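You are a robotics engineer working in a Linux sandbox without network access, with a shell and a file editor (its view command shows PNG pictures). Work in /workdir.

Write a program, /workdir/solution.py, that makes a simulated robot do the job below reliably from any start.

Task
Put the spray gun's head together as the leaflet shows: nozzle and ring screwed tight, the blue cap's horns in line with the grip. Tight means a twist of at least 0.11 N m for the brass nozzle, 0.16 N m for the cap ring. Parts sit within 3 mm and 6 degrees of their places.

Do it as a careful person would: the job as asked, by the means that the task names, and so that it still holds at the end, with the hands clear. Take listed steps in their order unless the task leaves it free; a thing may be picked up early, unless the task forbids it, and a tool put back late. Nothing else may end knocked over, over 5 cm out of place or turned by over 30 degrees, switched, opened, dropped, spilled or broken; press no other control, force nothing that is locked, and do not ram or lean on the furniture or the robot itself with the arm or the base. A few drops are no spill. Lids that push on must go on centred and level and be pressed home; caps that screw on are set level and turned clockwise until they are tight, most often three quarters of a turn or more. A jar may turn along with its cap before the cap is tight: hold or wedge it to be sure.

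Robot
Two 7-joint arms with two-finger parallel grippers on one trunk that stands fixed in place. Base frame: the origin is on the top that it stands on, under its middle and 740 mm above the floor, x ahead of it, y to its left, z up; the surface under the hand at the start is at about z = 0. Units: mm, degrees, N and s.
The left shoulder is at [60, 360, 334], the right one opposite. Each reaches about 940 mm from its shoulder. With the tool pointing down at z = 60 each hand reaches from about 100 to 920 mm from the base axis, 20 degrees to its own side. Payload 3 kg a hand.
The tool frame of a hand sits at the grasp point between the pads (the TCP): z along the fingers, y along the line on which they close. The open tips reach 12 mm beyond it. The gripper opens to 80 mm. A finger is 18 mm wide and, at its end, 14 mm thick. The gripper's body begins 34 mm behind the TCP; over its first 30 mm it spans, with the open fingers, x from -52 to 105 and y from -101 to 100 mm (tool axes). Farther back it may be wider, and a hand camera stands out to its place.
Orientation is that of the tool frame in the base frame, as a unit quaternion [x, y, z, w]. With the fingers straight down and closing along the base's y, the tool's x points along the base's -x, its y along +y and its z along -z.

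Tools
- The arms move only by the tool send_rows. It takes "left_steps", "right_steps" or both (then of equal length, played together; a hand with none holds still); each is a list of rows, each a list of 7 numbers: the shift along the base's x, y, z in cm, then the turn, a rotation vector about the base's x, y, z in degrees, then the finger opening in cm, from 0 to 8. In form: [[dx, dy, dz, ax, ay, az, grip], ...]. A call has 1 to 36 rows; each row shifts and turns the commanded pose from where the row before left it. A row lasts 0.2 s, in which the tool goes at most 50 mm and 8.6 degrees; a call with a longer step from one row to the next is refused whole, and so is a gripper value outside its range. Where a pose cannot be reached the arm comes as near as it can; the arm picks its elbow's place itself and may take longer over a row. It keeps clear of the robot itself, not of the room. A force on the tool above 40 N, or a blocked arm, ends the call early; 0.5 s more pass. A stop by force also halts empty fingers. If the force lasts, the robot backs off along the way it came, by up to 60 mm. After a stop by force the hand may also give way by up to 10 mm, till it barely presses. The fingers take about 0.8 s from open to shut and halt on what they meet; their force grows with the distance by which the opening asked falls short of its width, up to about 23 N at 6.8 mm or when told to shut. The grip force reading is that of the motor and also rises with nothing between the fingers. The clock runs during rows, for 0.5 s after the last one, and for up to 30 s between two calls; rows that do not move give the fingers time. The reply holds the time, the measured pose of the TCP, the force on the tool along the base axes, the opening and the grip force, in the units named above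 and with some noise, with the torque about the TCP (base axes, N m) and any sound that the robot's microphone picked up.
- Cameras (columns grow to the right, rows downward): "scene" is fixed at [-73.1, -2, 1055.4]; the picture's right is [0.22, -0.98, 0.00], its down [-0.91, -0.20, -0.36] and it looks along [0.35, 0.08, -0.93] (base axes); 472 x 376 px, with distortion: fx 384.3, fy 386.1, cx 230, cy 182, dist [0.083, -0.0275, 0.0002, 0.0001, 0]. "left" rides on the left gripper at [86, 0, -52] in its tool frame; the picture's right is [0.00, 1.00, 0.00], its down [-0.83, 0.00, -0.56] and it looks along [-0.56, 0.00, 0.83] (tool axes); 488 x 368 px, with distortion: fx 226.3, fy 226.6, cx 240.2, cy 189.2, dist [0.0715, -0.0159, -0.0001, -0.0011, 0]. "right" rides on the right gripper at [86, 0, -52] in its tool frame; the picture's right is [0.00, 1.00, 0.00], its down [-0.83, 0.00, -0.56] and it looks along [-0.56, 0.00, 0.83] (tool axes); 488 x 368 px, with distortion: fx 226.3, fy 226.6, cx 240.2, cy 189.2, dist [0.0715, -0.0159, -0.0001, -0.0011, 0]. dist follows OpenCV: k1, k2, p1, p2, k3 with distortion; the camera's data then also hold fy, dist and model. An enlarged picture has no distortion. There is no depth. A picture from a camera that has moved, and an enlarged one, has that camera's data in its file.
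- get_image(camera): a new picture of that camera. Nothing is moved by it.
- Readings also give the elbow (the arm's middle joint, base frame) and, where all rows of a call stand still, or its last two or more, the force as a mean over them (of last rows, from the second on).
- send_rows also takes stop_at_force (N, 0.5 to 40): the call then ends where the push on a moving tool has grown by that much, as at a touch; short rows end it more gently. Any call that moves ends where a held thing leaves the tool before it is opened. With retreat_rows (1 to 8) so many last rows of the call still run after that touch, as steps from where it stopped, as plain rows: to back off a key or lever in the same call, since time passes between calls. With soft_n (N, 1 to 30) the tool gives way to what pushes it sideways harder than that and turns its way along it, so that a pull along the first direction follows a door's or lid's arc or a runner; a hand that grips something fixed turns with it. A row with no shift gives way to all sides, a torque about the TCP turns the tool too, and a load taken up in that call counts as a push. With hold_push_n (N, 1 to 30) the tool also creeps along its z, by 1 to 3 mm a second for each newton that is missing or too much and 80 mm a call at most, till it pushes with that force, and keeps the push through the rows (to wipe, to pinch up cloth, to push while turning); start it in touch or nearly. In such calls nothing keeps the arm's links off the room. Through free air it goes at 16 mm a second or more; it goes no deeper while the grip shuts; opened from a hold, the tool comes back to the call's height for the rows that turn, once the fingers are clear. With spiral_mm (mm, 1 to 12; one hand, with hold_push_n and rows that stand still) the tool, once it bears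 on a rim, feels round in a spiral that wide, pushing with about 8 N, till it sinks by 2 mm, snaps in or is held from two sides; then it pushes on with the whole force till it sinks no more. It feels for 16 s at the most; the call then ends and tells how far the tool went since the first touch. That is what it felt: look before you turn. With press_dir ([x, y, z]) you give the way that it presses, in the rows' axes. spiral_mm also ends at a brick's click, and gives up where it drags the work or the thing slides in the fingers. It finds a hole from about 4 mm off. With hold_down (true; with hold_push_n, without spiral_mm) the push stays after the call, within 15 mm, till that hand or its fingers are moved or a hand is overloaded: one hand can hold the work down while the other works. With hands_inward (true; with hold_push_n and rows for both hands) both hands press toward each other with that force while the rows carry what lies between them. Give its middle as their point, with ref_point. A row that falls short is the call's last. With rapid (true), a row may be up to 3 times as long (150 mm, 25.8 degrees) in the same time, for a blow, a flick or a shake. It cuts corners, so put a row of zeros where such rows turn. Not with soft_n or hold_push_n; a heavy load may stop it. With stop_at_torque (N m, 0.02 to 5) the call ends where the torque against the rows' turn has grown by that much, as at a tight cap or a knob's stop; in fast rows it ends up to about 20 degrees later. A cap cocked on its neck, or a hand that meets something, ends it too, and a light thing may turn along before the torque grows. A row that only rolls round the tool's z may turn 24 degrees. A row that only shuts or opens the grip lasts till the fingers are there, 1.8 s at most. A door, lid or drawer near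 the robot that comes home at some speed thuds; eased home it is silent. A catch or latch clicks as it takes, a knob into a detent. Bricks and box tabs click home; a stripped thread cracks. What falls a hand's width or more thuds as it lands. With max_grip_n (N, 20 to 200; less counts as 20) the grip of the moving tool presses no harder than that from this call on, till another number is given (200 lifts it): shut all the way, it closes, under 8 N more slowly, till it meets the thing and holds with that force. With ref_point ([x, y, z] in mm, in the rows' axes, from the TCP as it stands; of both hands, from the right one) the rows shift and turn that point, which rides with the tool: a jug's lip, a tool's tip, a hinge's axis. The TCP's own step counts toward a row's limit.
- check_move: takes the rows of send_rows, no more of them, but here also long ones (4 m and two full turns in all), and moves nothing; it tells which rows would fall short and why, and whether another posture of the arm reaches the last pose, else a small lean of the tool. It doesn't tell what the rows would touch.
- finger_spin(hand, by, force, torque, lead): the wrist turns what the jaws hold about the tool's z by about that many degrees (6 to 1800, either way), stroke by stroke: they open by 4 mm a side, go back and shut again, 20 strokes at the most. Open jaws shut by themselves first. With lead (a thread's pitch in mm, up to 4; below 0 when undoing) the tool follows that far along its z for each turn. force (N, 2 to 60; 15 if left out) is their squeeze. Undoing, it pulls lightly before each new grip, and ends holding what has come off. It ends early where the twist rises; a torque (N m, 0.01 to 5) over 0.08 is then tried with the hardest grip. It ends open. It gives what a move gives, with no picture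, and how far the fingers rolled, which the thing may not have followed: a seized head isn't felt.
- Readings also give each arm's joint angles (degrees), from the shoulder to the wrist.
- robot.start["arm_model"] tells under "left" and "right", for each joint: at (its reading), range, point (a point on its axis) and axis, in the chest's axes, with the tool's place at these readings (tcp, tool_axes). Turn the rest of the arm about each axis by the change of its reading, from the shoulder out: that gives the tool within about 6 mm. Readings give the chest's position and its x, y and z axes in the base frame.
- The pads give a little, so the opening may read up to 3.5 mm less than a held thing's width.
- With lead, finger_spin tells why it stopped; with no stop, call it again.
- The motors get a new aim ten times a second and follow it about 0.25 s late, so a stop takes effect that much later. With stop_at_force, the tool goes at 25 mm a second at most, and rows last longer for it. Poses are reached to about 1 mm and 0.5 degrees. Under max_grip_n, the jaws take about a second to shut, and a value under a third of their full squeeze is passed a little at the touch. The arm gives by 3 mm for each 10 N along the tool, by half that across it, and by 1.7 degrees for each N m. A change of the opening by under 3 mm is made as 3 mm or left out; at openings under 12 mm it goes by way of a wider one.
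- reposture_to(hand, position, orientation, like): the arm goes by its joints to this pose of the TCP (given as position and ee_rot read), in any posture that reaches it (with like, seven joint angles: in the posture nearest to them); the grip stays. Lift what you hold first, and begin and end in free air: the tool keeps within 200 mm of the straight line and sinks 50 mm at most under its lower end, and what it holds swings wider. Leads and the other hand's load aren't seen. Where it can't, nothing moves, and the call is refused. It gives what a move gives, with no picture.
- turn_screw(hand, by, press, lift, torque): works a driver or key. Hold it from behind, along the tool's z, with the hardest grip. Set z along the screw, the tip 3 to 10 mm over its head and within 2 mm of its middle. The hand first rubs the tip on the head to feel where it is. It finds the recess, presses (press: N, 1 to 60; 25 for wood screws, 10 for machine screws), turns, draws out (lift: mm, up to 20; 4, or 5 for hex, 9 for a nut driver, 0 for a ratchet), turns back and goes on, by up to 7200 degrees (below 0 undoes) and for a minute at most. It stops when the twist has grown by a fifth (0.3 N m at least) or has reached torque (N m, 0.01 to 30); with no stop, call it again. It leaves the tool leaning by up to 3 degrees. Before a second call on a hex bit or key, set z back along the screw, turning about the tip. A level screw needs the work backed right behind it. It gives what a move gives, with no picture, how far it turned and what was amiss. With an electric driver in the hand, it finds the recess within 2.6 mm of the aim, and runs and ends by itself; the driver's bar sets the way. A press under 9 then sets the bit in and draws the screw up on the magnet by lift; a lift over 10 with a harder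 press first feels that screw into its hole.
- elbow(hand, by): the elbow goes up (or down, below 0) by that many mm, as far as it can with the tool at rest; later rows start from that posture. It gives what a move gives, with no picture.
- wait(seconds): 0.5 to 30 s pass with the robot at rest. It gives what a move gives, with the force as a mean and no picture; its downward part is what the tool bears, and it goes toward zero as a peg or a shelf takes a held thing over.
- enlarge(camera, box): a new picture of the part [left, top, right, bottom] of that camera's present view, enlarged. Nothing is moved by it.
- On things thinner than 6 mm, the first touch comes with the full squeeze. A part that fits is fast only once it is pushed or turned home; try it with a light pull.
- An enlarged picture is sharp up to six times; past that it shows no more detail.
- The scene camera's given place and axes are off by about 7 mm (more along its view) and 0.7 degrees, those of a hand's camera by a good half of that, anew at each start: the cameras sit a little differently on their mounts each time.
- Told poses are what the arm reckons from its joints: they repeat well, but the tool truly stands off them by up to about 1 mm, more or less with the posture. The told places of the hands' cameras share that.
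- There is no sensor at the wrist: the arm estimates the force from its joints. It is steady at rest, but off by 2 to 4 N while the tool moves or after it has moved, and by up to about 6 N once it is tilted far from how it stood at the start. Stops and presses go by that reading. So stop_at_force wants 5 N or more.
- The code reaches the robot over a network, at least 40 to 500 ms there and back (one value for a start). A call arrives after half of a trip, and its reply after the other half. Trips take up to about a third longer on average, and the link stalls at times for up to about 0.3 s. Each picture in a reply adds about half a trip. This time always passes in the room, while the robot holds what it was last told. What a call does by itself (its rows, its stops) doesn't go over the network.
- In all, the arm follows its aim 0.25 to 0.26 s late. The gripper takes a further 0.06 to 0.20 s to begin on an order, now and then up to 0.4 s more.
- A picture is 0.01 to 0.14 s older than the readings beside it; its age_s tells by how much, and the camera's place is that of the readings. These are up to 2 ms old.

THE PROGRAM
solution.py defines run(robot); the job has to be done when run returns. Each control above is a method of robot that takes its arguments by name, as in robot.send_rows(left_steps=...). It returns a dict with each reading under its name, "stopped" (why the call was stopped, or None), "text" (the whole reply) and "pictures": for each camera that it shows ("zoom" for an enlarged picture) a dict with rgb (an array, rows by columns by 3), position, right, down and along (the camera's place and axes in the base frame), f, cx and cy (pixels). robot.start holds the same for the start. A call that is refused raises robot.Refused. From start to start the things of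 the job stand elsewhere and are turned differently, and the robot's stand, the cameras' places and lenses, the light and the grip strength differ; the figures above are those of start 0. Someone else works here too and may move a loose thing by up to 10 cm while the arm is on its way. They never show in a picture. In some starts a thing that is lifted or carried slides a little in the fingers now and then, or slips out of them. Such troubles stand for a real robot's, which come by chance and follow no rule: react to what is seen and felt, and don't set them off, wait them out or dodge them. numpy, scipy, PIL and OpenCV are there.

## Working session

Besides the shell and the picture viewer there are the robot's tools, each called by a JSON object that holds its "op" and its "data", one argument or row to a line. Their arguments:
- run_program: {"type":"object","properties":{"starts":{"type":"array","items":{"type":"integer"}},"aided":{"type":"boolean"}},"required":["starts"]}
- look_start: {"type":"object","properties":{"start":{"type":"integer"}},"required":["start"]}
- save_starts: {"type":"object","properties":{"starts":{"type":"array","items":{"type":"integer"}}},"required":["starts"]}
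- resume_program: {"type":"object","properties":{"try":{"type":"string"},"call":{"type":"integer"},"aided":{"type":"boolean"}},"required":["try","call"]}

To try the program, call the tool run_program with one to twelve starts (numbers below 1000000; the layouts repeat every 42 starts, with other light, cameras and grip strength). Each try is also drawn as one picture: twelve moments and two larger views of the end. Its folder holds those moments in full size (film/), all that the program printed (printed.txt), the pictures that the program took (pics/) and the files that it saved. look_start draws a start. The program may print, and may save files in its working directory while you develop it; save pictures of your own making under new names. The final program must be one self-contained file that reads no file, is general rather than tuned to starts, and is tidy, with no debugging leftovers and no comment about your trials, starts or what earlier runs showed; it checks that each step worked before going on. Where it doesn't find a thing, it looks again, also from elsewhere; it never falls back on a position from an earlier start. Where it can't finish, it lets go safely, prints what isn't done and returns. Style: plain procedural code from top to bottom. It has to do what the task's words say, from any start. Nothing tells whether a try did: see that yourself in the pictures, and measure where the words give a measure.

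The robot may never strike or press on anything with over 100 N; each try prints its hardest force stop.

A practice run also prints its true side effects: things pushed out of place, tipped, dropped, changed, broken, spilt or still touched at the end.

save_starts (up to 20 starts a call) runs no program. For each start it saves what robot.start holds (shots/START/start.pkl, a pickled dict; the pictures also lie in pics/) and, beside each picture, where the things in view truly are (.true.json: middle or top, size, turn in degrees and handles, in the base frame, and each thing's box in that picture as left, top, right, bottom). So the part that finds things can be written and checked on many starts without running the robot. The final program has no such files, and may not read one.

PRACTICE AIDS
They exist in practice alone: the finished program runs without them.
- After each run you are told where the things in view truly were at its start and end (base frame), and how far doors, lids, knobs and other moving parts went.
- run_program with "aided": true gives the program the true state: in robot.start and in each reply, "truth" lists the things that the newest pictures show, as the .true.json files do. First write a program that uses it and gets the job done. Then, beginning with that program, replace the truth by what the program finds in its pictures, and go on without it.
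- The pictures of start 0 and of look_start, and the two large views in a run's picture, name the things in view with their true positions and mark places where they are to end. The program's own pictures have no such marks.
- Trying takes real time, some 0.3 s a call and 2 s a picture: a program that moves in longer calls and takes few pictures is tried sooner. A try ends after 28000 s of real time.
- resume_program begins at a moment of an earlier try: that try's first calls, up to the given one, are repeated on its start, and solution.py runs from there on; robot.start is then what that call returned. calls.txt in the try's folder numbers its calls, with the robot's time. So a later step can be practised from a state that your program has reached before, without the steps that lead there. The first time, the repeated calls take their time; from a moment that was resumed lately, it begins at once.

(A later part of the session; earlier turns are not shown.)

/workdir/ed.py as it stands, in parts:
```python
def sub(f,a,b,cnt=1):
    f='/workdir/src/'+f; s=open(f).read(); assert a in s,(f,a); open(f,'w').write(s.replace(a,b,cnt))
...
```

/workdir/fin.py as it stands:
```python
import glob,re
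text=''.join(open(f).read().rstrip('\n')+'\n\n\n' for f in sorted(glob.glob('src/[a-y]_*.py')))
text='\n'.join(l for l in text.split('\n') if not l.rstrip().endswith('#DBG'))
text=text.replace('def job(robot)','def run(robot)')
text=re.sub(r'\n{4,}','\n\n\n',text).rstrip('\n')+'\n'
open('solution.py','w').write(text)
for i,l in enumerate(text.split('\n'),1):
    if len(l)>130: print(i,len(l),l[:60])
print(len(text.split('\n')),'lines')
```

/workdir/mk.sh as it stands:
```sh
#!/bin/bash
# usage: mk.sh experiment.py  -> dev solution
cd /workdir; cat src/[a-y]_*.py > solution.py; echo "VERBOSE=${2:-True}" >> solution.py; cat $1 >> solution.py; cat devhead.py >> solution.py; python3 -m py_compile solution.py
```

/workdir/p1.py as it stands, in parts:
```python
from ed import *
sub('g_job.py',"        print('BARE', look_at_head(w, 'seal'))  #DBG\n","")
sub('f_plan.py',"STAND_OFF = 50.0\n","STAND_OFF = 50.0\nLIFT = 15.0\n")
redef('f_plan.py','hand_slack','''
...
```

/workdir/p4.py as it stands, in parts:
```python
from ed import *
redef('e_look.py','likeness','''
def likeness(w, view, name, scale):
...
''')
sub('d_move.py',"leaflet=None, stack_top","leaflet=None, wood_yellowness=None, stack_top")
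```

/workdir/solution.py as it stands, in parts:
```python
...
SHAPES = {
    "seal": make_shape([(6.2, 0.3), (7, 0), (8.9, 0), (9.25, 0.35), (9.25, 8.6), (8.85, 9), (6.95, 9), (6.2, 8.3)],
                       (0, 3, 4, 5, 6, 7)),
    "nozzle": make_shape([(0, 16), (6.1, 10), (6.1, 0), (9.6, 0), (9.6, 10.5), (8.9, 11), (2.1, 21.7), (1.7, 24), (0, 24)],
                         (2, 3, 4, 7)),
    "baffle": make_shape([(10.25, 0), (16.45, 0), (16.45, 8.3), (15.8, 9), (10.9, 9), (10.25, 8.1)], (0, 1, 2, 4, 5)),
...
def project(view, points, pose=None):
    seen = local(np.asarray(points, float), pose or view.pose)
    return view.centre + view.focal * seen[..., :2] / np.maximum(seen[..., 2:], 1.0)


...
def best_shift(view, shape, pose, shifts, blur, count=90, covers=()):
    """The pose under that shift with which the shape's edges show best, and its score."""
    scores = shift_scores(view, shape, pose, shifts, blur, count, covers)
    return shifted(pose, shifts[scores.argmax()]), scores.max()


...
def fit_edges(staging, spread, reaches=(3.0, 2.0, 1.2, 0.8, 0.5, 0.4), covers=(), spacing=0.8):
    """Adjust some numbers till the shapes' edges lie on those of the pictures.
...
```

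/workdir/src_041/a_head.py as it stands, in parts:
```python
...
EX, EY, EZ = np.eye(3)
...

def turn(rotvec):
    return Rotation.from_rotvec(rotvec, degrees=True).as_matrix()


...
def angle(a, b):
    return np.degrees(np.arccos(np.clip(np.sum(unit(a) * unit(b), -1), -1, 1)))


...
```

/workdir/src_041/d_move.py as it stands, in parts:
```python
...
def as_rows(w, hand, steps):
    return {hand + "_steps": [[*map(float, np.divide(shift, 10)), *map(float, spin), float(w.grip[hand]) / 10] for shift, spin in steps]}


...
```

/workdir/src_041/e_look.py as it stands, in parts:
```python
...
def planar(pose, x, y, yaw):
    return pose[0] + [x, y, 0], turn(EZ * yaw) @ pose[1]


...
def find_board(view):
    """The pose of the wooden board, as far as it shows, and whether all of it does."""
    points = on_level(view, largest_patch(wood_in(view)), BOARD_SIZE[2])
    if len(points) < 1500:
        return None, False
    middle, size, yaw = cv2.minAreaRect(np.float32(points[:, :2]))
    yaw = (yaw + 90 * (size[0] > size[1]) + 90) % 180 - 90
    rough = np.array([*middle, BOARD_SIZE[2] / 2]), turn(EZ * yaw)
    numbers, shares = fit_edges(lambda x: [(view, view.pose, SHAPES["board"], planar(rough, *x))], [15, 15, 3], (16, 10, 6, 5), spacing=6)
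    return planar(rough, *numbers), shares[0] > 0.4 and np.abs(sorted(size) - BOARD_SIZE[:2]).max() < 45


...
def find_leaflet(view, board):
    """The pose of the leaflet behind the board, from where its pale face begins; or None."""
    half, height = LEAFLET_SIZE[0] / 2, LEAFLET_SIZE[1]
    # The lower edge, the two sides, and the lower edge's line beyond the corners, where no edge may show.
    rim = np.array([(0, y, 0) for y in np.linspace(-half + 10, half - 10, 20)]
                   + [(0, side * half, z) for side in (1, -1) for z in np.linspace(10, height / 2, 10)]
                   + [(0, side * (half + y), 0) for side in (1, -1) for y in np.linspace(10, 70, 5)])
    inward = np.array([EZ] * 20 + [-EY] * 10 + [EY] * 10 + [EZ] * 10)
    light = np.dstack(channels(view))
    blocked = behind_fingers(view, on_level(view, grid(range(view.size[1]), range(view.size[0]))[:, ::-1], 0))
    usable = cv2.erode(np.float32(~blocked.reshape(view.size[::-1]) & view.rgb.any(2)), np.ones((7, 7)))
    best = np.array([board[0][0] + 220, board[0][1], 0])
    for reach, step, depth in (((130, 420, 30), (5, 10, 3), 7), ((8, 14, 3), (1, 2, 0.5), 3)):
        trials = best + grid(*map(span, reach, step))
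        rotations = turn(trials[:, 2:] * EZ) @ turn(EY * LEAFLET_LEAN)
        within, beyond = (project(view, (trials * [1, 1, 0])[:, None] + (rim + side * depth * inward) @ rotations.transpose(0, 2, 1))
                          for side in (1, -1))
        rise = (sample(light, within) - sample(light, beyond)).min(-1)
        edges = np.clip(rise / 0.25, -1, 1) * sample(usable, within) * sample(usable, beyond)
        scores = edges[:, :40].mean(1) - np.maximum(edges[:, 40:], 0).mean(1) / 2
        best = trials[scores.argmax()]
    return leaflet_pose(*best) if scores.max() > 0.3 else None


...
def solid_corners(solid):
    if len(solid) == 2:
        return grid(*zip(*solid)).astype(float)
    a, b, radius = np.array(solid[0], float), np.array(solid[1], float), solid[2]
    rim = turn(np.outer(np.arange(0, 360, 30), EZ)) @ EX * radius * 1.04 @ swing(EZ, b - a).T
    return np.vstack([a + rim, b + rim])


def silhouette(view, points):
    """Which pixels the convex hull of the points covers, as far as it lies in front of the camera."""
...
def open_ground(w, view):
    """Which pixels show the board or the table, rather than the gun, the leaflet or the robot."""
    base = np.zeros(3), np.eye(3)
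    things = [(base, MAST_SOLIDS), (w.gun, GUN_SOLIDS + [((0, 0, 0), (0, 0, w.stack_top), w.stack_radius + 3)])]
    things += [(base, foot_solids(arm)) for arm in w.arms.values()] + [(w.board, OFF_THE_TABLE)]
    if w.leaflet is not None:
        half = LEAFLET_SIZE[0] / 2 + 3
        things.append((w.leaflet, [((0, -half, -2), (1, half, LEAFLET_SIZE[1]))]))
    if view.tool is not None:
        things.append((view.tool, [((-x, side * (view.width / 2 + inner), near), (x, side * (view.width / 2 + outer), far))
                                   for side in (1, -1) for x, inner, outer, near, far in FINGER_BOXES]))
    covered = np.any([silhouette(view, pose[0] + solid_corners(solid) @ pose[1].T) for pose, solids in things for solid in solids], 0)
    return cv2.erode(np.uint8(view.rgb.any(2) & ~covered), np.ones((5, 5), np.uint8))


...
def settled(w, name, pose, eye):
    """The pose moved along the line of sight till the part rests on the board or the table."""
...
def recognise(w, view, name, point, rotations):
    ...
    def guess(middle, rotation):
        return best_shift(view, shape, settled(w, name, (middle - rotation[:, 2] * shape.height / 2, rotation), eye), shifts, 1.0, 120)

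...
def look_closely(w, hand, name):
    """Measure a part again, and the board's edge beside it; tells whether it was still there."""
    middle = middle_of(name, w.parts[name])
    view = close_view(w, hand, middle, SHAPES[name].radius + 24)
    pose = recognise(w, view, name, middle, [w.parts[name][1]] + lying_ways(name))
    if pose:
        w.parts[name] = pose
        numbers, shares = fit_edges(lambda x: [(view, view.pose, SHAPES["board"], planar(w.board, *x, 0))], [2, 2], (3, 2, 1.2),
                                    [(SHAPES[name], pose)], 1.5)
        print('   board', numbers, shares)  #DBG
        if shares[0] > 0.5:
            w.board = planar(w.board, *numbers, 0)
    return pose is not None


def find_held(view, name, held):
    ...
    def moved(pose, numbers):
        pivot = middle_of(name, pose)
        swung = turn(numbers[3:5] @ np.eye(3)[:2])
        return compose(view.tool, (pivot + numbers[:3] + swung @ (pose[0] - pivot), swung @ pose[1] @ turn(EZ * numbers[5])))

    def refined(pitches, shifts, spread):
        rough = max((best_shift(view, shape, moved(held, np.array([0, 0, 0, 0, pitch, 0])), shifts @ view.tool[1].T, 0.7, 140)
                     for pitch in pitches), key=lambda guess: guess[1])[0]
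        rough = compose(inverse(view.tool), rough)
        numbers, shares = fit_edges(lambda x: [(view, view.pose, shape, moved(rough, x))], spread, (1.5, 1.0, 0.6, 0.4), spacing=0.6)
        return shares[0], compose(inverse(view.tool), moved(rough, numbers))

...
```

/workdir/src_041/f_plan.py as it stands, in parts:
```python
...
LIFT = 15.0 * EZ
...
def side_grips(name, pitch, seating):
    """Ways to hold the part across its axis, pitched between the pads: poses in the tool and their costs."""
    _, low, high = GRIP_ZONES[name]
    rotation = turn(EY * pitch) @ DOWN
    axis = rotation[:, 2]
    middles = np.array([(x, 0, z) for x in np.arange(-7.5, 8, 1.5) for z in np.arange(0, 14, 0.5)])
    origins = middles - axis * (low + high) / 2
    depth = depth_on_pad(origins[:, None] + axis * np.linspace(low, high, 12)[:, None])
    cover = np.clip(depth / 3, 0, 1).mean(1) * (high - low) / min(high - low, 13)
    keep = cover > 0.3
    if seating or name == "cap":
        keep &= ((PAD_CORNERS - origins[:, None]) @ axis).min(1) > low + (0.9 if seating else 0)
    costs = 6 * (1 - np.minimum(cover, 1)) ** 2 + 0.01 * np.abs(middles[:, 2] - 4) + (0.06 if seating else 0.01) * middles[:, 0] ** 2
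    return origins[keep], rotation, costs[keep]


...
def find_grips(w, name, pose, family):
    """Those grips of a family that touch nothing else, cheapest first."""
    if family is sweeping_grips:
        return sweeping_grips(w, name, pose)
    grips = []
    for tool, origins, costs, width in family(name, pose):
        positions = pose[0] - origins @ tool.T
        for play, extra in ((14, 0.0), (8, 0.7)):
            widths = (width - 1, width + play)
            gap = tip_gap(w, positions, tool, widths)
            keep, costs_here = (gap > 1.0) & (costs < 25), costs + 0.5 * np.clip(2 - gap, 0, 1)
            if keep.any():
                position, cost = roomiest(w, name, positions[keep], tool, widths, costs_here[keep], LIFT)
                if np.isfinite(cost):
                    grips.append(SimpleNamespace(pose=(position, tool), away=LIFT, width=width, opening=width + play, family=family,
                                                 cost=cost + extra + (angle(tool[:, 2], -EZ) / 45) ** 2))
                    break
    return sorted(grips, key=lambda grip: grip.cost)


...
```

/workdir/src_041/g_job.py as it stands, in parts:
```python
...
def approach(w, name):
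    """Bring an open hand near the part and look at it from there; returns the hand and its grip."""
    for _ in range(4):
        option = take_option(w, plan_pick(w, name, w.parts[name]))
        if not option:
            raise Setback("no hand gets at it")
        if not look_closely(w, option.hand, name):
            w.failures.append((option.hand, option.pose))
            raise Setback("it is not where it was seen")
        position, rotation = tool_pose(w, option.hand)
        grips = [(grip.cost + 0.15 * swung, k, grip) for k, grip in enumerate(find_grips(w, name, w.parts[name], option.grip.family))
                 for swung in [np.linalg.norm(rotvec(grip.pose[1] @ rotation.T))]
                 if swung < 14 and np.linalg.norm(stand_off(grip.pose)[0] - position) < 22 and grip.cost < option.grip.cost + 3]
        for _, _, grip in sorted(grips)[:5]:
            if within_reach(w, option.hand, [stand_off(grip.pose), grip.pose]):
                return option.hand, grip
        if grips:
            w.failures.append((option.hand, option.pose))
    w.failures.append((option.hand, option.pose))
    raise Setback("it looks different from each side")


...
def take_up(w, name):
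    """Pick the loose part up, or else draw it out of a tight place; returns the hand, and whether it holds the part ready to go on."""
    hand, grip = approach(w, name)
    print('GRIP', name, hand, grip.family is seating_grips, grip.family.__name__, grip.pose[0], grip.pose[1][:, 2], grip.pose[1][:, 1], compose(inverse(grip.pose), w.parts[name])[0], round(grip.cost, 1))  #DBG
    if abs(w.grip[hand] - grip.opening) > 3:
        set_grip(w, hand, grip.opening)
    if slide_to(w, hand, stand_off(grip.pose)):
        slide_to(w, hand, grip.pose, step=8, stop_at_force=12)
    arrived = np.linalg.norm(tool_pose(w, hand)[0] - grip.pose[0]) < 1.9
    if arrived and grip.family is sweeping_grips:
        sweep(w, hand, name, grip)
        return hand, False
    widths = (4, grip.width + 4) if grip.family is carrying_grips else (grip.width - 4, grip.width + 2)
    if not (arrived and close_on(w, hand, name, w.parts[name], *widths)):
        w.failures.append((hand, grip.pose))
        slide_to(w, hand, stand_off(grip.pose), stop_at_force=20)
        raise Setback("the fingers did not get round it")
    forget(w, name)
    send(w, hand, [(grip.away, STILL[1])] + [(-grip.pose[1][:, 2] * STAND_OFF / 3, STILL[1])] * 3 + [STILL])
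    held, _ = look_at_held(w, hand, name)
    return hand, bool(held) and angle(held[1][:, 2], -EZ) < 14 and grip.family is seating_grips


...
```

View /workdir/runs/042_start155/film/03_75s.png

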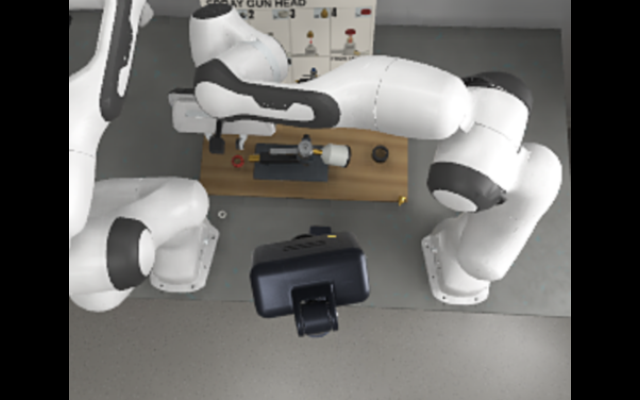

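```bash
cd /workdir && sed -n 1,60p runs/042_start155/dbg.txt | cut -c1-260
```

```text
  [1] 1.8 wait r {'seconds': 1} p[578.2, -93.5, 341.1] F[0.1, 0.0, 0.0] T[0.01, 0.0, 0.0] w80.1/0.1 q[22, 6, 5, 110, 0, 64, 28]  
  [8] 9.2 repost l  p[299.5, 560.8, 457.9] F[1.2, 1.2, -0.5] T[0.03, 0.21, -0.02] w80.1/0.0 q[-41, -45, 0, 140, 0, 85, -40] dq1  
  [9] 11.3 repost r  p[337.1, -0.5, 447.5] F[1.9, -0.2, 0.2] T[-0.02, -0.03, -0.16] w80.1/0.1 q[39, -5, 3, 107, 22, 102, 42] dq2  
   recognise seal [ 75.3 187.8   6.5] 2 [63. 45. 98.]
   recognise nozzle [ 164.2 -209.4   18.5] 91 [63. 85. 99.]
   recognise baffle [258. 231.  13.] 0 [ 81.  67. 100.]
   recognise cap [383.  170.6  27. ] 0 [ 76.  91. 100.]
   recognise ring [ 291.7 -152.8   20.8] 0 [74. 98. 95.]
SNAP 17 11.3
  [18] 25.7 repost l  p[189.6, 717.2, 418.8] F[0.9, 0.5, 0.2] T[0.01, 0.02, 0.04] w80.1/0.0 q[-68, -32, -2, 137, -1, 75, -39] dq2  
  [19] 28.0 repost l  p[-16.6, 793.3, 364.6] F[0.8, 0.7, -0.2] T[0.05, 0.11, 0.23] w80.1/0.1 q[-101, -20, 1, 135, 0, 65, -40] dq1  
  [20] 29.9 send_r r  p[336.7, -0.6, 447.4] F[1.6, 0.2, 0.3] T[0.11, -0.11, -0.05] w33.2/0.2 q[39, -5, 3, 107, 22, 102, 42]  
  [21] 32.5 repost r  p[233.2, 155.9, 180.3] F[2.6, -0.8, -0.1] T[0.25, 0.18, -0.21] w33.2/0.1 q[40, 17, 34, 122, -20, 51, 3] dq0  
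  [22] 34.3 repost r  p[78.0, 183.9, 64.5] F[1.5, -1.1, 0.1] T[0.26, -0.11, 0.21] w33.2/0.1 q[44, 34, 39, 128, -42, 25, -4] dq1  
   recognise seal [ 78.4 187.    9.6] 84 [6. 1. 3.]
The seal: it is not where it was seen. Beginning again.
SNAP 23 34.3
  [24] 37.9 repost r  p[440.0, 106.0, 354.2] F[0.9, -0.8, -1.2] T[-0.02, -0.07, -0.09] w33.2/0.1 q[39, 6, 14, 108, -8, 62, 11] dq1  
  [25] 40.1 repost r  p[165.9, 145.8, 357.8] F[1.5, 0.1, -1.1] T[0.08, 0.06, -0.06] w33.2/0.1 q[46, 0, 22, 115, 30, 79, 58] dq20  
   recognise seal [ 163.2 -288.3    9.5] 92 [ 4.  0. 82.]
   recognise seal [112.5 260.4   7.2] 2 [60. 45. 99.]
   recognise nozzle [ 164.3 -209.4   18.6] 89 [68. 85. 99.]
   recognise baffle [258.2 230.7  13.6] 1 [ 76.  62. 100.]
   recognise cap [383.2 170.6  26.6] 0 [ 79.  88. 100.]
   recognise ring [ 292.1 -153.4   19.9] 1 [ 76.  99. 100.]
The seal: no hand gets at it. Beginning again.
SNAP 32 40.1
  [33] 69.3 repost l  p[300.6, 672.7, 456.5] F[-0.1, 1.0, 0.0] T[-0.06, 0.11, 0.07] w80.1/0.1 q[-53, -30, 1, 130, 0, 80, -40] dq0  
  [34] 71.8 repost l  p[382.2, 387.9, 538.2] F[0.1, 0.4, 0.1] T[0.01, 0.03, -0.03] w80.1/0.0 q[-4, -40, 0, 125, 0, 95, -39] dq1  
  [35] 73.6 repost r  p[192.5, 197.0, 358.0] F[-0.2, -1.2, 0.8] T[0.08, -0.23, -0.11] w33.2/0.0 q[65, 10, 2, 103, 29, 82, 59] dq1  
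   recognise seal [ 219.4 -214.4   18.5] 46 [49.  0.  0.]
   recognise seal [ 168.2 -215.5   18.2] 41 [ 28.   1. 100.]
   recognise seal [ 241.2 -220.6   18.3] 43 [ 4.  0. 32.]
   recognise seal [ 329.5 -214.5   18.5] 46 [50.  0.  0.]
   recognise seal [ 287.9 -214.7   18.3] 46 [51.  0.  0.]
   recognise nozzle [ 164.1 -209.2   19.2] 89 [66. 83. 99.]
   recognise baffle [258.1 230.6  13.6] 0 [72. 66. 99.]
   recognise cap [382.9 170.4  27. ] 1 [ 79.  88. 100.]
   recognise ring [ 293.9 -159.5   32.3] 83 [37. 46. 96.]
   recognise ring [136.5 297.6  14.9] 11 [ 9. 53. 54.]
   recognise ring [203.1 324.2  33. ] 53 [ 6. 16. 61.]
   recognise ring [173.5 309.1  29. ] 30 [ 9. 15. 51.]
  [49] 94.3 repost r  p[306.0, 48.1, 447.7] F[2.6, 0.0, 0.2] T[0.14, -0.09, 0.06] w33.2/0.1 q[53, -3, -5, 105, 24, 99, 48] dq6  
   recognise seal [  93.3 -449.7    9.4] 95 [56.  0.  0.]
   recognise seal [112.8 260.4   5.9] 2 [64. 39. 99.]
   recognise nozzle [ 164.3 -209.8   18.2] 92 [63. 83. 98.]
   recognise baffle [258.2 230.5  13.7] 1 [78. 63. 99.]
   recognise cap [383.3 170.4  27. ] 0 [ 74.  91. 100.]
   recognise ring [ 291.8 -153.3   20.4] 1 [79. 99. 95.]
The seal: no hand gets at it. Beginning again.
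SNAP 56 94.3
  [57] 124.4 repost r  p[192.4, 197.0, 357.0] F[0.2, -1.0, -0.3] T[0.03, -0.07, 0.07] w33.2/0.1 q[62, 10, 5, 102, 29, 82, 60] dq4  
   recognise seal [ 219.  -214.5   18.5] 46 [49.  0.  0.]
   recognise seal [ 176.4 -216.3   18.3] 88 [15.  1. 74.]
   recognise seal [ 241.4 -235.3    9.5] 46 [17.  0. 77.]
   recognise seal [ 321.4 -214.8   18.5] 46 [50.  0.  0.]
   recognise seal [ 284.5 -214.9   18.3] 46 [51.  0.  0.]
   recognise nozzle [ 164.  -209.7   18.7] 89 [69. 82. 99.]
   recognise baffle [258.  230.3  13.6] 0 [71. 66. 99.]
   recognise cap [382.7 170.3  27.1] 1 [ 78.  88. 100.]
```

```bash
cd /workdir && cat ed.py && cat > chk.py <<'E'
import ast,re,collections
src=open('solution.py').read(); tree=ast.parse(src)
names=collections.Counter(re.findall(r'[A-Za-z_]\w*',src))
top=[]
for n in tree.body:
    if isinstance(n,(ast.FunctionDef,ast.ClassDef)): top.append(n.name)
    elif isinstance(n,ast.Assign):
        top+=[t.id for x in n.targets for t in ast.walk(x) if isinstance(t,ast.Name)]
    elif isinstance(n,(ast.Import,ast.ImportFrom)): top+=[(a.asname or a.name) for a in n.names]
print('unused top',[t for t in top if names[t]<2]); print('dups',[t for t,c in collections.Counter(top).items() if c>1])
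for f in ast.walk(tree):
    if isinstance(f,ast.FunctionDef):
        st={n.id for n in ast.walk(f) if isinstance(n,ast.Name) and isinstance(n.ctx,ast.Store)}|{a.arg for a in f.args.args}
        ld={n.id for n in ast.walk(f) if isinstance(n,ast.Name) and isinstance(n.ctx,ast.Load)}
        u=st-ld-{'_'}
        if u: print(f.name,'unused',u)
        sh=(st&set(top))
        if sh: print(f.name,'shadows',sh)
print([l for l in src.split('\n') if 'print(' in l])
E
python3 chk.py; awk 'length>125{print FILENAME": "FNR": "length}' src/*.py | wc -l
```

```text
def sub(f,a,b,cnt=1):
    f='/workdir/src/'+f; s=open(f).read(); assert a in s,(f,a); open(f,'w').write(s.replace(a,b,cnt))
def redef(f,name,new):
    """replace a top-level def"""
    import re
    f='/workdir/src/'+f; s=open(f).read(); a=s.index('def '+name+'(')
    m=re.search(r'\n\n\n(?=\S)',s[a:]); b=a+m.start() if m else len(s.rstrip('\n'))
    open(f,'w').write(s[:a]+new.strip('\n')+s[b:])
unused top ['run']
dups []
turn shadows {'rotvec'}
as_rows shadows {'spin'}
slide shadows {'spin'}
look_down shadows {'rise'}
find_leaflet shadows {'rise'}
standing_out shadows {'across'}
find_held shadows {'spin'}
find_on_gun shadows {'rise'}
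close_on shadows {'across'}
['            print(f"The {name}: {setback}. Beginning again.")', '        print("The head is together: nozzle and ring are tight, and the horns are in line with the grip.")', '        print(f"Stopping: {trouble}. Not done: {\', \'.join(to_do)}.")']
31
```

```bash
cd /workdir && cp -r src src_042 && cat > p5.py <<'E'
from ed import *
import re,glob
for f in glob.glob('src/*.py'):
    s=open(f).read()
    s=re.sub(r'(?<![\w])spin\(w, ',r'turn_part(w, ',s)
    s=re.sub(r'(?<![\w])rise\(w, ',r'lift_hand(w, ',s)
    s=re.sub(r'(?<![\w])across\((products|sample)',r'edge_strength(\1',s)
    open(f,'w').write(s)
sub('a_head.py','''def turn(rotvec):
    return Rotation.from_rotvec(rotvec,''','''def turn(vector):
    return Rotation.from_rotvec(vector,''')
sub('d_move.py','''    return {hand + "_steps": [[*map(float, np.divide(shift, 10)), *map(float, spin), float(w.grip[hand]) / 10] for shift, spin in steps]}''',
'''    return {hand + "_steps": [np.r_[np.divide(shift, 10), spin, w.grip[hand] / 10].tolist() for shift, spin in steps]}''')
sub('e_look.py','''    numbers, shares = fit_edges(lambda x: [(view, view.pose, SHAPES["board"], planar(rough, *x))], [15, 15, 3], (16, 10, 6, 5), spacing=6)''',
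'''    numbers, shares = fit_edges(lambda x: [(view, view.pose, SHAPES["board"], planar(rough, *x))],
                                [15, 15, 3], (16, 10, 6, 5), spacing=6)''')
sub('e_look.py','''        within, beyond = (project(view, (trials * [1, 1, 0])[:, None] + (rim + side * depth * inward) @ rotations.transpose(0, 2, 1))
                          for side in (1, -1))''','''        origins = (trials * [1, 1, 0])[:, None]
        within, beyond = (project(view, origins + (rim + side * depth * inward) @ rotations.transpose(0, 2, 1))
                          for side in (1, -1))''')
sub('e_look.py','''    covered = np.any([silhouette(view, pose[0] + solid_corners(solid) @ pose[1].T) for pose, solids in things for solid in solids], 0)''',
'''    covered = np.any([silhouette(view, pose[0] + solid_corners(solid) @ pose[1].T)
                      for pose, solids in things for solid in solids], 0)''')
sub('e_look.py','''        return best_shift(view, shape, settled(w, name, (middle - rotation[:, 2] * shape.height / 2, rotation), eye), shifts, 1.0, 120)''',
'''        pose = settled(w, name, (middle - rotation[:, 2] * shape.height / 2, rotation), eye)
        return best_shift(view, shape, pose, shifts, 1.0, 120)''')
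sub('e_look.py','''        numbers, shares = fit_edges(lambda x: [(view, view.pose, SHAPES["board"], planar(w.board, *x, 0))], [2, 2], (3, 2, 1.2),
                                    [(SHAPES[name], pose)], 1.5)''','''        numbers, shares = fit_edges(lambda x: [(view, view.pose, SHAPES["board"], planar(w.board, *x, 0))],
                                    [2, 2], (3, 2, 1.2), [(SHAPES[name], pose)], 1.5)''')
sub('e_look.py','''        numbers, shares = fit_edges(lambda x: [(view, view.pose, shape, moved(rough, x))], spread, (1.5, 1.0, 0.6, 0.4), spacing=0.6)''',
'''        numbers, shares = fit_edges(lambda x: [(view, view.pose, shape, moved(rough, x))],
                                    spread, (1.5, 1.0, 0.6, 0.4), spacing=0.6)''')
sub('f_plan.py','''    costs = 6 * (1 - np.minimum(cover, 1)) ** 2 + 0.01 * np.abs(middles[:, 2] - 4) + (0.06 if seating else 0.01) * middles[:, 0] ** 2''',
'''    off_centre = 0.01 * np.abs(middles[:, 2] - 4) + (0.06 if seating else 0.01) * middles[:, 0] ** 2
    costs = 6 * (1 - np.minimum(cover, 1)) ** 2 + off_centre''')
sub('f_plan.py','''                    grips.append(SimpleNamespace(pose=(position, tool), away=LIFT, width=width, opening=width + play, family=family,
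                                                 cost=cost + extra + (angle(tool[:, 2], -EZ) / 45) ** 2))''',
'''                    grips.append(SimpleNamespace(pose=(position, tool), away=LIFT, width=width, opening=width + play,
                                                 family=family, cost=cost + extra + (angle(tool[:, 2], -EZ) / 45) ** 2))''')
sub('g_job.py','''        grips = [(grip.cost + 0.15 * swung, k, grip) for k, grip in enumerate(find_grips(w, name, w.parts[name], option.grip.family))
''','''        grips = [(grip.cost + 0.15 * swung, k, grip)
                 for k, grip in enumerate(find_grips(w, name, w.parts[name], option.grip.family))
''')
sub('g_job.py','''    """Pick the loose part up, or else draw it out of a tight place; returns the hand, and whether it holds the part ready to go on."""''',
'''    """Pick the loose part up, or else draw it out of a tight place.

    Returns the hand, and whether it holds the part ready to go on the gun.
    """''')
E
python3 p5.py && python3 fin.py && python3 chk.py && cp solution.py final_a.py
```

```text
2155 lines
unused top ['run']
dups []
['            print(f"The {name}: {setback}. Beginning again.")', '        print("The head is together: nozzle and ring are tight, and the horns are in line with the grip.")', '        print(f"Stopping: {trouble}. Not done: {\', \'.join(to_do)}.")']
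```

{"op": "run_program", "data": {
  "starts": [159,160,161,162,163,164,165,166,167,168,169,170],
  "aided": false
}}

```text
start 159: the program ran to its end; ended at 641 s after 297 calls; force stops 0; side effects: none; picture: runs/043_start159/film.png
truly, at the start (base frame, mm): nozzle seal middle [206.0, 198.0, 9.0], turned -90.0 degrees; air baffle middle [301.0, 374.0, 14.0], turned 48.0 degrees; air cap middle [255.0, -53.0, 27.0], turned 97.0 degrees; brass nozzle middle [233.0, 16.0, 18.0], turned -115.0 degrees; cap ring middle [221.0, -157.0, 20.0], turned -128.0 degrees; spray gun leaflet middle [607.0, 47.0, 133.0], turned -87.0 degrees; spray gun middle [310.0, 113.0, 93.0], turned -90.0 degrees
truly, at the end (base frame, mm): nozzle seal middle [310.0, 95.0, 153.0], turned -79.0 degrees; air baffle middle [310.0, 96.0, 154.0], turned -4.0 degrees; air cap middle [311.0, 95.0, 176.0], turned 91.0 degrees; brass nozzle middle [310.0, 95.0, 170.0], turned 172.0 degrees; cap ring middle [310.0, 95.0, 154.0], turned -125.0 degrees
The nozzle: it is not where it was seen. Beginning again.
The baffle: the fingers did not get round it. Beginning again.
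The head is together: nozzle and ring are tight, and the horns are in line with the grip.

start 160: the program ran to its end; ended at 673 s after 259 calls; force stops 0; side effects: none; picture: runs/043_start160/film.png
truly, at the start (base frame, mm): nozzle seal middle [219.0, 201.0, 14.0], turned 129.0 degrees; air baffle middle [320.0, 371.0, 14.0], turned 167.0 degrees; air cap middle [327.0, -66.0, 27.0], turned -74.0 degrees; brass nozzle middle [260.0, -43.0, 18.0], turned -119.0 degrees; cap ring middle [198.0, -82.0, 16.0], turned -175.0 degrees; spray gun leaflet middle [608.0, 95.0, 133.0], turned -95.0 degrees
truly, at the end (base frame, mm): air cap middle [310.0, 95.0, 176.0], turned -89.0 degrees; brass nozzle middle [310.0, 95.0, 170.0], turned -111.0 degrees; cap ring middle [310.0, 95.0, 154.0], turned -105.0 degrees
The head is together: nozzle and ring are tight, and the horns are in line with the grip.

start 161: the program ran to its end; ended at 511 s after 204 calls; force stops 0; side effects: none; picture: runs/043_start161/film.png
truly, at the start (base frame, mm): nozzle seal middle [136.0, 156.0, 5.0], turned -4.0 degrees; air baffle middle [453.0, 102.0, 11.0], turned 31.0 degrees; air cap middle [211.0, -281.0, 23.0], turned 58.0 degrees; brass nozzle middle [408.0, -300.0, 9.0], turned 69.0 degrees; cap ring middle [351.0, -274.0, 20.0], turned -23.0 degrees; spray gun leaflet middle [607.0, 15.0, 133.0], turned -92.0 degrees; spray gun middle [310.0, 13.0, 93.0], turned -90.0 degrees; spray gun work board middle [330.0, 0.0, 5.0], turned -90.0 degrees
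truly, at the end (base frame, mm): nozzle seal middle [310.0, -5.0, 153.0], turned -102.0 degrees; air baffle middle [310.0, -5.0, 154.0], turned 39.0 degrees; air cap middle [310.0, -5.0, 176.0], turned 88.0 degrees; brass nozzle middle [310.0, -5.0, 170.0], turned 55.0 degrees; cap ring middle [310.0, -5.0, 154.0], turned -22.0 degrees
The head is together: nozzle and ring are tight, and the horns are in line with the grip.

start 162: the program ran to its end; ended at 536 s after 233 calls; force stops 0; side effects: none; picture: runs/043_start162/film.png
truly, at the start (base frame, mm): nozzle seal middle [223.0, 198.0, 14.0], turned -132.0 degrees; air baffle middle [376.0, 188.0, 14.0], turned -54.0 degrees; air cap middle [383.0, -254.0, 27.0], turned 12.0 degrees; brass nozzle middle [288.0, -283.0, 18.0], turned -2.0 degrees; cap ring middle [220.0, -270.0, 17.0], turned 177.0 degrees; spray gun leaflet middle [593.0, -76.0, 133.0], turned -88.0 degrees; spray gun middle [310.0, 13.0, 93.0], turned -90.0 degrees
truly, at the end (base frame, mm): nozzle seal middle [310.0, -5.0, 153.0], turned 164.0 degrees; air baffle middle [310.0, -5.0, 154.0], turned -47.0 degrees; air cap middle [310.0, -5.0, 176.0], turned -91.0 degrees; brass nozzle middle [310.0, -5.0, 170.0], turned -173.0 degrees; cap ring middle [310.0, -5.0, 154.0], turned 110.0 degrees
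The baffle: it has slipped out of the fingers. Beginning again.
The head is together: nozzle and ring are tight, and the horns are in line with the grip.

start 163: the program ran to its end; ended at 893 s after 368 calls; force stops 0; side effects: none; picture: runs/043_start163/film.png
truly, at the start (base frame, mm): nozzle seal middle [121.0, 138.0, 5.0], turned -75.0 degrees; air baffle middle [224.0, -104.0, 14.0], turned 165.0 degrees; air cap middle [198.0, 19.0, 22.0], turned 118.0 degrees; brass nozzle middle [251.0, -205.0, 18.0], turned -25.0 degrees; cap ring middle [453.0, 30.0, 17.0], turned 81.0 degrees; spray gun leaflet middle [598.0, -109.0, 133.0], turned -88.0 degrees; spray gun middle [310.0, -37.0, 93.0], turned -90.0 degrees; spray gun work board middle [330.0, -50.0, 5.0], turned -90.0 degrees
truly, at the end (base frame, mm): air baffle middle [310.0, -56.0, 154.0], turned 163.0 degrees; air cap middle [309.0, -56.0, 176.0], turned -91.0 degrees; brass nozzle middle [310.0, -55.0, 170.0], turned 20.0 degrees; cap ring middle [310.0, -55.0, 154.0], turned -30.0 degrees
The nozzle: it has slipped out of the fingers. Beginning again.
The nozzle: it has slipped out of the fingers. Beginning again.
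The nozzle: no hand gets at it. Beginning again.
The baffle: it has slipped out of the fingers. Beginning again.
The ring: it has slipped out of the fingers. Beginning again.
The ring: the fingers did not get round it. Beginning again.
The ring: the fingers did not get round it. Beginning again.
The head is together: nozzle and ring are tight, and the horns are in line with the grip.

start 164: the program ran to its end; ended at 585 s after 252 calls; force stops 0; side effects: none; picture: runs/043_start164/film.png
truly, at the start (base frame, mm): nozzle seal middle [133.0, 157.0, 5.0], turned -129.0 degrees; air baffle middle [253.0, 357.0, 5.0], turned -3.0 degrees; air cap middle [397.0, -148.0, 27.0], turned -77.0 degrees; brass nozzle middle [230.0, -49.0, 18.0], turned 45.0 degrees; cap ring middle [219.0, -197.0, 20.0], turned 47.0 degrees; spray gun leaflet middle [567.0, -14.0, 133.0], turned -89.0 degrees
truly, at the end (base frame, mm): air cap middle [309.0, 45.0, 176.0], turned -91.0 degrees; brass nozzle middle [310.0, 45.0, 170.0], turned -172.0 degrees; cap ring middle [310.0, 45.0, 154.0], turned 87.0 degrees
The seal: it is not where it was seen. Beginning again.
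The head is together: nozzle and ring are tight, and the horns are in line with the grip.

start 165: the program ran to its end; ended at 568 s after 237 calls; force stops 0; side effects: none; picture: runs/043_start165/film.png
truly, at the start (base frame, mm): nozzle seal middle [145.0, 100.0, 5.0], turned 84.0 degrees; air baffle middle [373.0, 36.0, 14.0], turned -161.0 degrees; air cap middle [225.0, -254.0, 27.0], turned -35.0 degrees; brass nozzle middle [182.0, -144.0, 18.0], turned 144.0 degrees; cap ring middle [366.0, -266.0, 20.0], turned -45.0 degrees; spray gun leaflet middle [557.0, -103.0, 133.0], turned -94.0 degrees; spray gun middle [260.0, 13.0, 93.0], turned -90.0 degrees; spray gun work board middle [280.0, 0.0, 5.0], turned -90.0 degrees
truly, at the end (base frame, mm): nozzle seal middle [259.0, -5.0, 153.0], turned 34.0 degrees; air baffle middle [260.0, -5.0, 154.0], turned -158.0 degrees; air cap middle [259.0, -6.0, 176.0], turned 91.0 degrees; brass nozzle middle [260.0, -5.0, 170.0], turned -115.0 degrees; cap ring middle [260.0, -5.0, 154.0], turned -49.0 degrees
The head is together: nozzle and ring are tight, and the horns are in line with the grip.

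start 166: the program ran to its end; ended at 562 s after 221 calls; force stops 0; side effects: none; picture: runs/043_start166/film.png
truly, at the start (base frame, mm): nozzle seal middle [178.0, 204.0, 5.0], turned -92.0 degrees; air baffle middle [410.0, 10.0, 14.0], turned -136.0 degrees; air cap middle [417.0, -95.0, 27.0], turned -38.0 degrees; brass nozzle middle [198.0, -72.0, 9.0], turned 124.0 degrees; cap ring middle [222.0, -169.0, 20.0], turned -3.0 degrees; spray gun leaflet middle [592.0, 45.0, 133.0], turned -82.0 degrees
truly, at the end (base frame, mm): air cap middle [310.0, 45.0, 176.0], turned -89.0 degrees; brass nozzle middle [310.0, 45.0, 170.0], turned 1.0 degrees; cap ring middle [310.0, 45.0, 154.0], turned -51.0 degrees
The head is together: nozzle and ring are tight, and the horns are in line with the grip.

start 167: the program ran to its end; ended at 730 s after 303 calls; force stops 0; side effects: none; picture: runs/043_start167/film.png
truly, at the start (base frame, mm): nozzle seal middle [27.0, 161.0, 5.0], turned -86.0 degrees; air baffle middle [305.0, 114.0, 14.0], turned 167.0 degrees; air cap middle [318.0, -250.0, 27.0], turned -136.0 degrees; brass nozzle middle [299.0, -104.0, 18.0], turned -165.0 degrees; cap ring middle [109.0, -74.0, 18.0], turned -65.0 degrees; spray gun leaflet middle [486.0, -134.0, 133.0], turned -91.0 degrees
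truly, at the end (base frame, mm): nozzle seal middle [210.0, -5.0, 153.0], turned 178.0 degrees; air baffle middle [210.0, -5.0, 154.0], turned 40.0 degrees; air cap middle [211.0, -6.0, 176.0], turned 91.0 degrees; brass nozzle middle [210.0, -5.0, 170.0], turned -80.0 degrees; cap ring middle [210.0, -5.0, 154.0], turned -176.0 degrees
The seal: it has slipped out of the fingers. Beginning again.
The cap: it is not where it was seen. Beginning again.
The head is together: nozzle and ring are tight, and the horns are in line with the grip.

start 168: the program ran to its end; ended at 490 s after 211 calls; force stops 1, the hardest at 40 N; side effects: none; picture: runs/043_start168/film.png
truly, at the start (base frame, mm): nozzle seal middle [126.0, 202.0, 5.0], turned 111.0 degrees; air baffle middle [347.0, 354.0, 14.0], turned -132.0 degrees; air cap middle [349.0, -98.0, 27.0], turned -94.0 degrees; brass nozzle middle [257.0, -148.0, 18.0], turned -125.0 degrees; cap ring middle [121.0, -20.0, 11.0], turned 41.0 degrees; spray gun leaflet middle [537.0, 7.0, 133.0], turned -94.0 degrees; spray gun middle [260.0, 113.0, 93.0], turned -90.0 degrees
truly, at the end (base frame, mm): air cap middle [259.0, 97.0, 176.0], turned -90.0 degrees; brass nozzle middle [260.0, 97.0, 170.0], turned -125.0 degrees; cap ring middle [260.0, 97.0, 154.0], turned 97.0 degrees
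The head is together: nozzle and ring are tight, and the horns are in line with the grip.

start 169: the program ran to its end; ended at 473 s after 197 calls; force stops 0; side effects: none; picture: runs/043_start169/film.png
truly, at the start (base frame, mm): nozzle seal middle [162.0, 167.0, 5.0], turned -140.0 degrees; air baffle middle [227.0, 272.0, 14.0], turned -13.0 degrees; air cap middle [360.0, -210.0, 27.0], turned 84.0 degrees; brass nozzle middle [204.0, -85.0, 10.0], turned 95.0 degrees; cap ring middle [394.0, -293.0, 16.0], turned -145.0 degrees; spray gun leaflet middle [588.0, -115.0, 133.0], turned -91.0 degrees; spray gun middle [310.0, 13.0, 93.0], turned -90.0 degrees
truly, at the end (base frame, mm): nozzle seal middle [310.0, -5.0, 153.0], turned 169.0 degrees; air baffle middle [309.0, -6.0, 154.0], turned -155.0 degrees; air cap middle [310.0, -6.0, 176.0], turned 89.0 degrees; brass nozzle middle [310.0, -5.0, 170.0], turned -142.0 degrees; cap ring middle [310.0, -5.0, 154.0], turned 37.0 degrees
The nozzle: it has slipped out of the fingers. Beginning again.
The head is together: nozzle and ring are tight, and the horns are in line with the grip.

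start 170: the program ran to its end; ended at 678 s after 270 calls; force stops 0; side effects: none; picture: runs/043_start170/film.png
truly, at the start (base frame, mm): nozzle seal middle [126.0, 217.0, 5.0], turned -78.0 degrees; air baffle middle [276.0, 334.0, 12.0], turned -31.0 degrees; air cap middle [150.0, -254.0, 18.0], turned -1.0 degrees; brass nozzle middle [316.0, -118.0, 18.0], turned 134.0 degrees; cap ring middle [348.0, -259.0, 11.0], turned 174.0 degrees; spray gun leaflet middle [537.0, 93.0, 133.0], turned -93.0 degrees; spray gun middle [260.0, 63.0, 93.0], turned -90.0 degrees
truly, at the end (base frame, mm): nozzle seal middle [260.0, 45.0, 153.0], turned -109.0 degrees; air baffle middle [260.0, 45.0, 154.0], turned -111.0 degrees; air cap middle [260.0, 45.0, 176.0], turned 89.0 degrees; brass nozzle middle [260.0, 45.0, 170.0], turned 166.0 degrees; cap ring middle [260.0, 45.0, 154.0], turned -130.0 degrees
The baffle: it is not where it was seen. Beginning again.
The head is together: nozzle and ring are tight, and the horns are in line with the grip.
```

View /workdir/runs/043_start168/film.png

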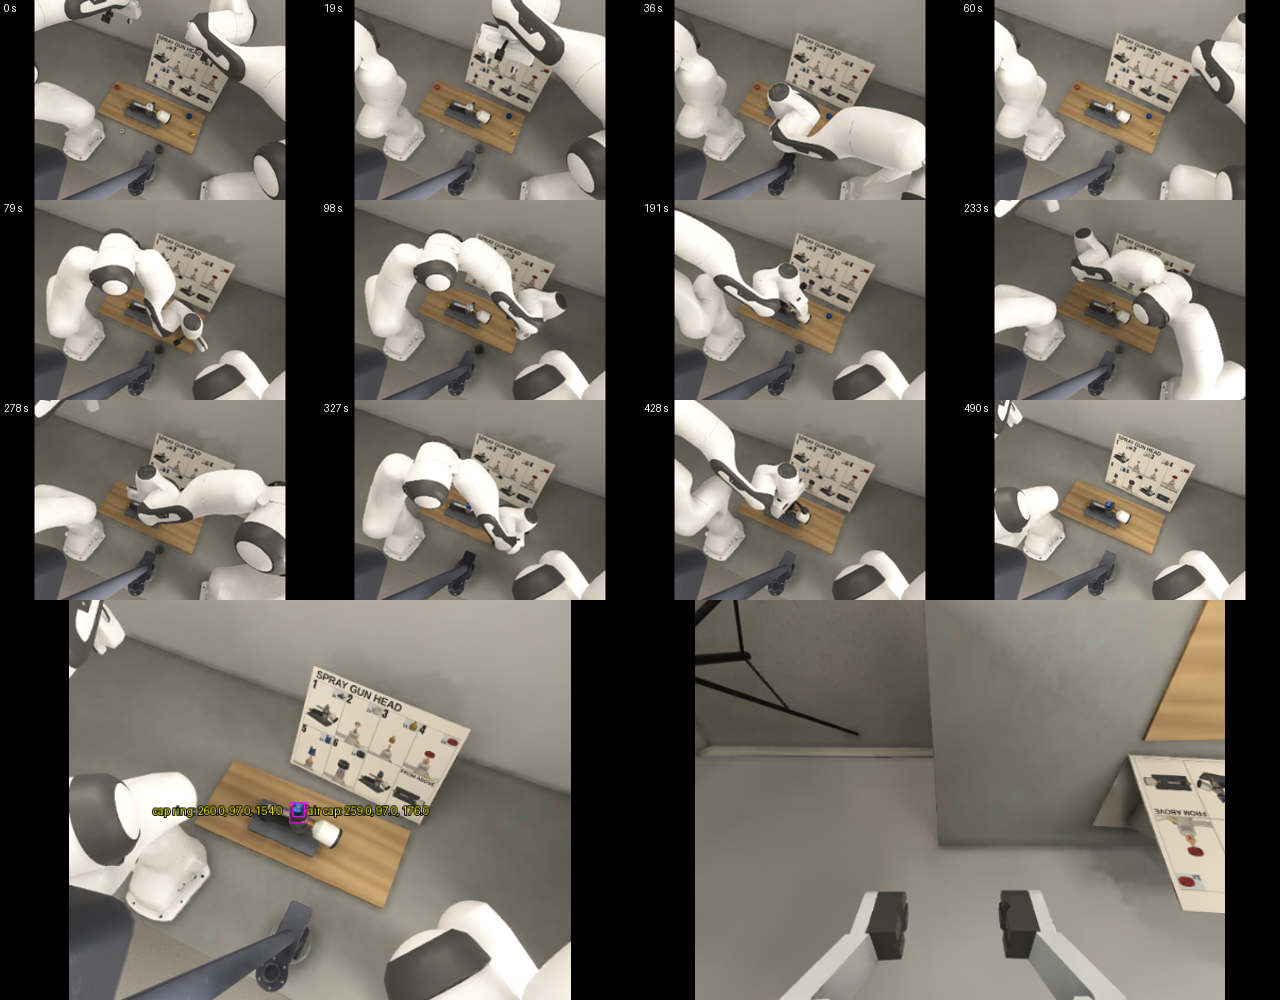

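```bash
cd /workdir; ls runs/043_start168 runs/043_start168/film; ls runs/043_start168/pics | wc -l; head -c 1500 runs/043_start168/calls.txt; echo; grep -n -i "force\|stop" runs/043_start168/calls.txt | head -40 | cut -c1-200; grep -h "finger " runs/042_start144/dbg.txt | cut -c1-420
```

```text
runs/043_start168:
calls.txt
film
film.png
pics
printed.txt
solution.py

runs/043_start168/film:
00_0s.png
01_19s.png
02_36s.png
03_60s.png
04_79s.png
05_98s.png
06_191s.png
07_233s.png
08_278s.png
09_327s.png
10_428s.png
11_490s.png
112
1 1.6 s wait
2 1.6 s get_image
3 1.8 s get_image
4 1.9 s enlarge
5 2.0 s enlarge
6 2.3 s enlarge
7 2.5 s enlarge
8 4.9 s reposture_to
9 6.5 s reposture_to
10 6.5 s get_image
11 8.1 s enlarge
12 8.3 s enlarge
13 8.4 s enlarge
14 9.0 s enlarge
15 9.8 s enlarge
16 10.3 s enlarge
17 14.2 s enlarge
18 17.6 s reposture_to
19 19.3 s reposture_to
20 20.4 s send_rows
21 23.3 s reposture_to
22 24.8 s reposture_to
23 25.8 s reposture_to
24 25.8 s enlarge
25 26.8 s check_move
26 27.6 s send_rows
27 30.1 s send_rows
28 31.3 s send_rows
29 32.9 s send_rows
30 33.0 s enlarge
31 35.8 s reposture_to
32 36.9 s reposture_to
33 37.0 s enlarge
34 38.7 s send_rows
35 38.8 s enlarge
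36 40.1 s send_rows
37 42.2 s send_rows
38 43.2 s wait
39 50.9 s send_rows
40 52.0 s wait
41 53.0 s send_rows
42 54.1 s send_rows
43 54.2 s enlarge
44 59.9 s reposture_to
45 62.0 s reposture_to
46 63.2 s send_rows
47 65.9 s reposture_to
48 68.8 s reposture_to
49 71.7 s reposture_to
50 71.7 s enlarge
51 75.2 s check_move
52 76.0 s send_rows
53 78.6 s send_rows
54 79.6 s send_rows
55 81.2 s send_rows
56 81.3 s enlarge
57 87.1 s reposture_to
58 88.7 s reposture_to
59 88.8 s enlarge
60 91.6 s send_rows
61 92.5 s send_rows
62 93.6 s wait
63 95.0 s send_rows
64 95.1 s enlarge
65 98.1 s reposture_to
66 99.7 s reposture_to
67 99.8 s enlarge
68 101.0 s check_move
69 101.8 s send_rows
70 104.3 s send_rows
71 105.3 s send_rows
72 106.9 s send_rows
73 107.0 s enlarge
74 109.2 s reposture_to
75 110.8 s reposture_to
76 110.9 s enlarg
  [85] 214.2 finger r {'by': 1800, 'force': 15, 'torque': 0.13, 'lead': 1.0} p[310.6, -5.1, 172.5] F[3.1, 0.4, -0.8] T[-0.03, 0.27, -0.16] w29.4/0.1 q[30, -3, 25, 150, 2, 34, 98]  ['fingers rolled: 970.0', 'strokes: 6']
  [91] 245.5 finger r {'by': 1800, 'force': 15, 'torque': 0.13, 'lead': 1.0} p[310.4, -5.2, 172.1] F[1.4, 0.2, 0.5] T[-0.09, -0.06, -0.13] w29.4/0.1 q[33, -3, 22, 150, 2, 33, -4] the twist at the wrist rose to the torque asked for ['fingers rolled: 132.0', 'strokes: 3', 'stopped: the twist at the wrist rose to the torque asked for']
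  [97] 264.2 finger r {'by': 90, 'force': 15, 'torque': 0.18, 'lead': 1.0} p[310.0, -5.9, 172.7] F[1.4, -1.4, 0.9] T[-0.09, 0.02, 0.0] w29.4/0.0 q[32, -4, 23, 150, 2, 33, 2] the twist at the wrist rose to the torque asked for ['fingers rolled: 2.0', 'strokes: 2', 'stopped: the twist at the wrist rose to the torque asked for']
  [226] 604.1 finger l {'by': 1800, 'force': 15, 'torque': 0.19, 'lead': 1.5} p[310.5, -4.6, 163.4] F[0.6, 0.5, 0.3] T[-0.01, 0.04, -0.1] w65.8/0.0 q[34, -1, 21, 149, 1, 31, -83] the twist at the wrist rose to the torque asked for ['fingers rolled: 1072.0', 'strokes: 8', 'stopped: the twist at the wrist rose to the torque asked for']
  [232] 625.3 finger l {'by': 90, 'force': 15, 'torque': 0.27, 'lead': 1.5} p[310.0, -4.9, 164.4] F[1.6, 0.6, -0.2] T[0.0, 0.14, -0.09] w66.5/0.2 q[34, -1, 22, 148, 1, 32, -86] the twist at the wrist rose to the torque asked for ['fingers rolled: 1.0', 'strokes: 2', 'stopped: the twist at the wrist rose to the torque asked for']
```

```bash
cd /workdir && ./mk.sh e0.py False && tail -c 300 solution.py
```

```text
obot):
    import sys
    spy=Spy(robot,True); out=sys.stdout
    if not VERBOSE: sys.stdout=open('dbg.txt','w',buffering=1)
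    try: job(spy)
    except Exception:
        _tb.print_exc(file=sys.stdout); print(_tb.format_exc().split('\n')[-2][:200],file=out)
    finally: spy.save(); sys.stdout=out
```

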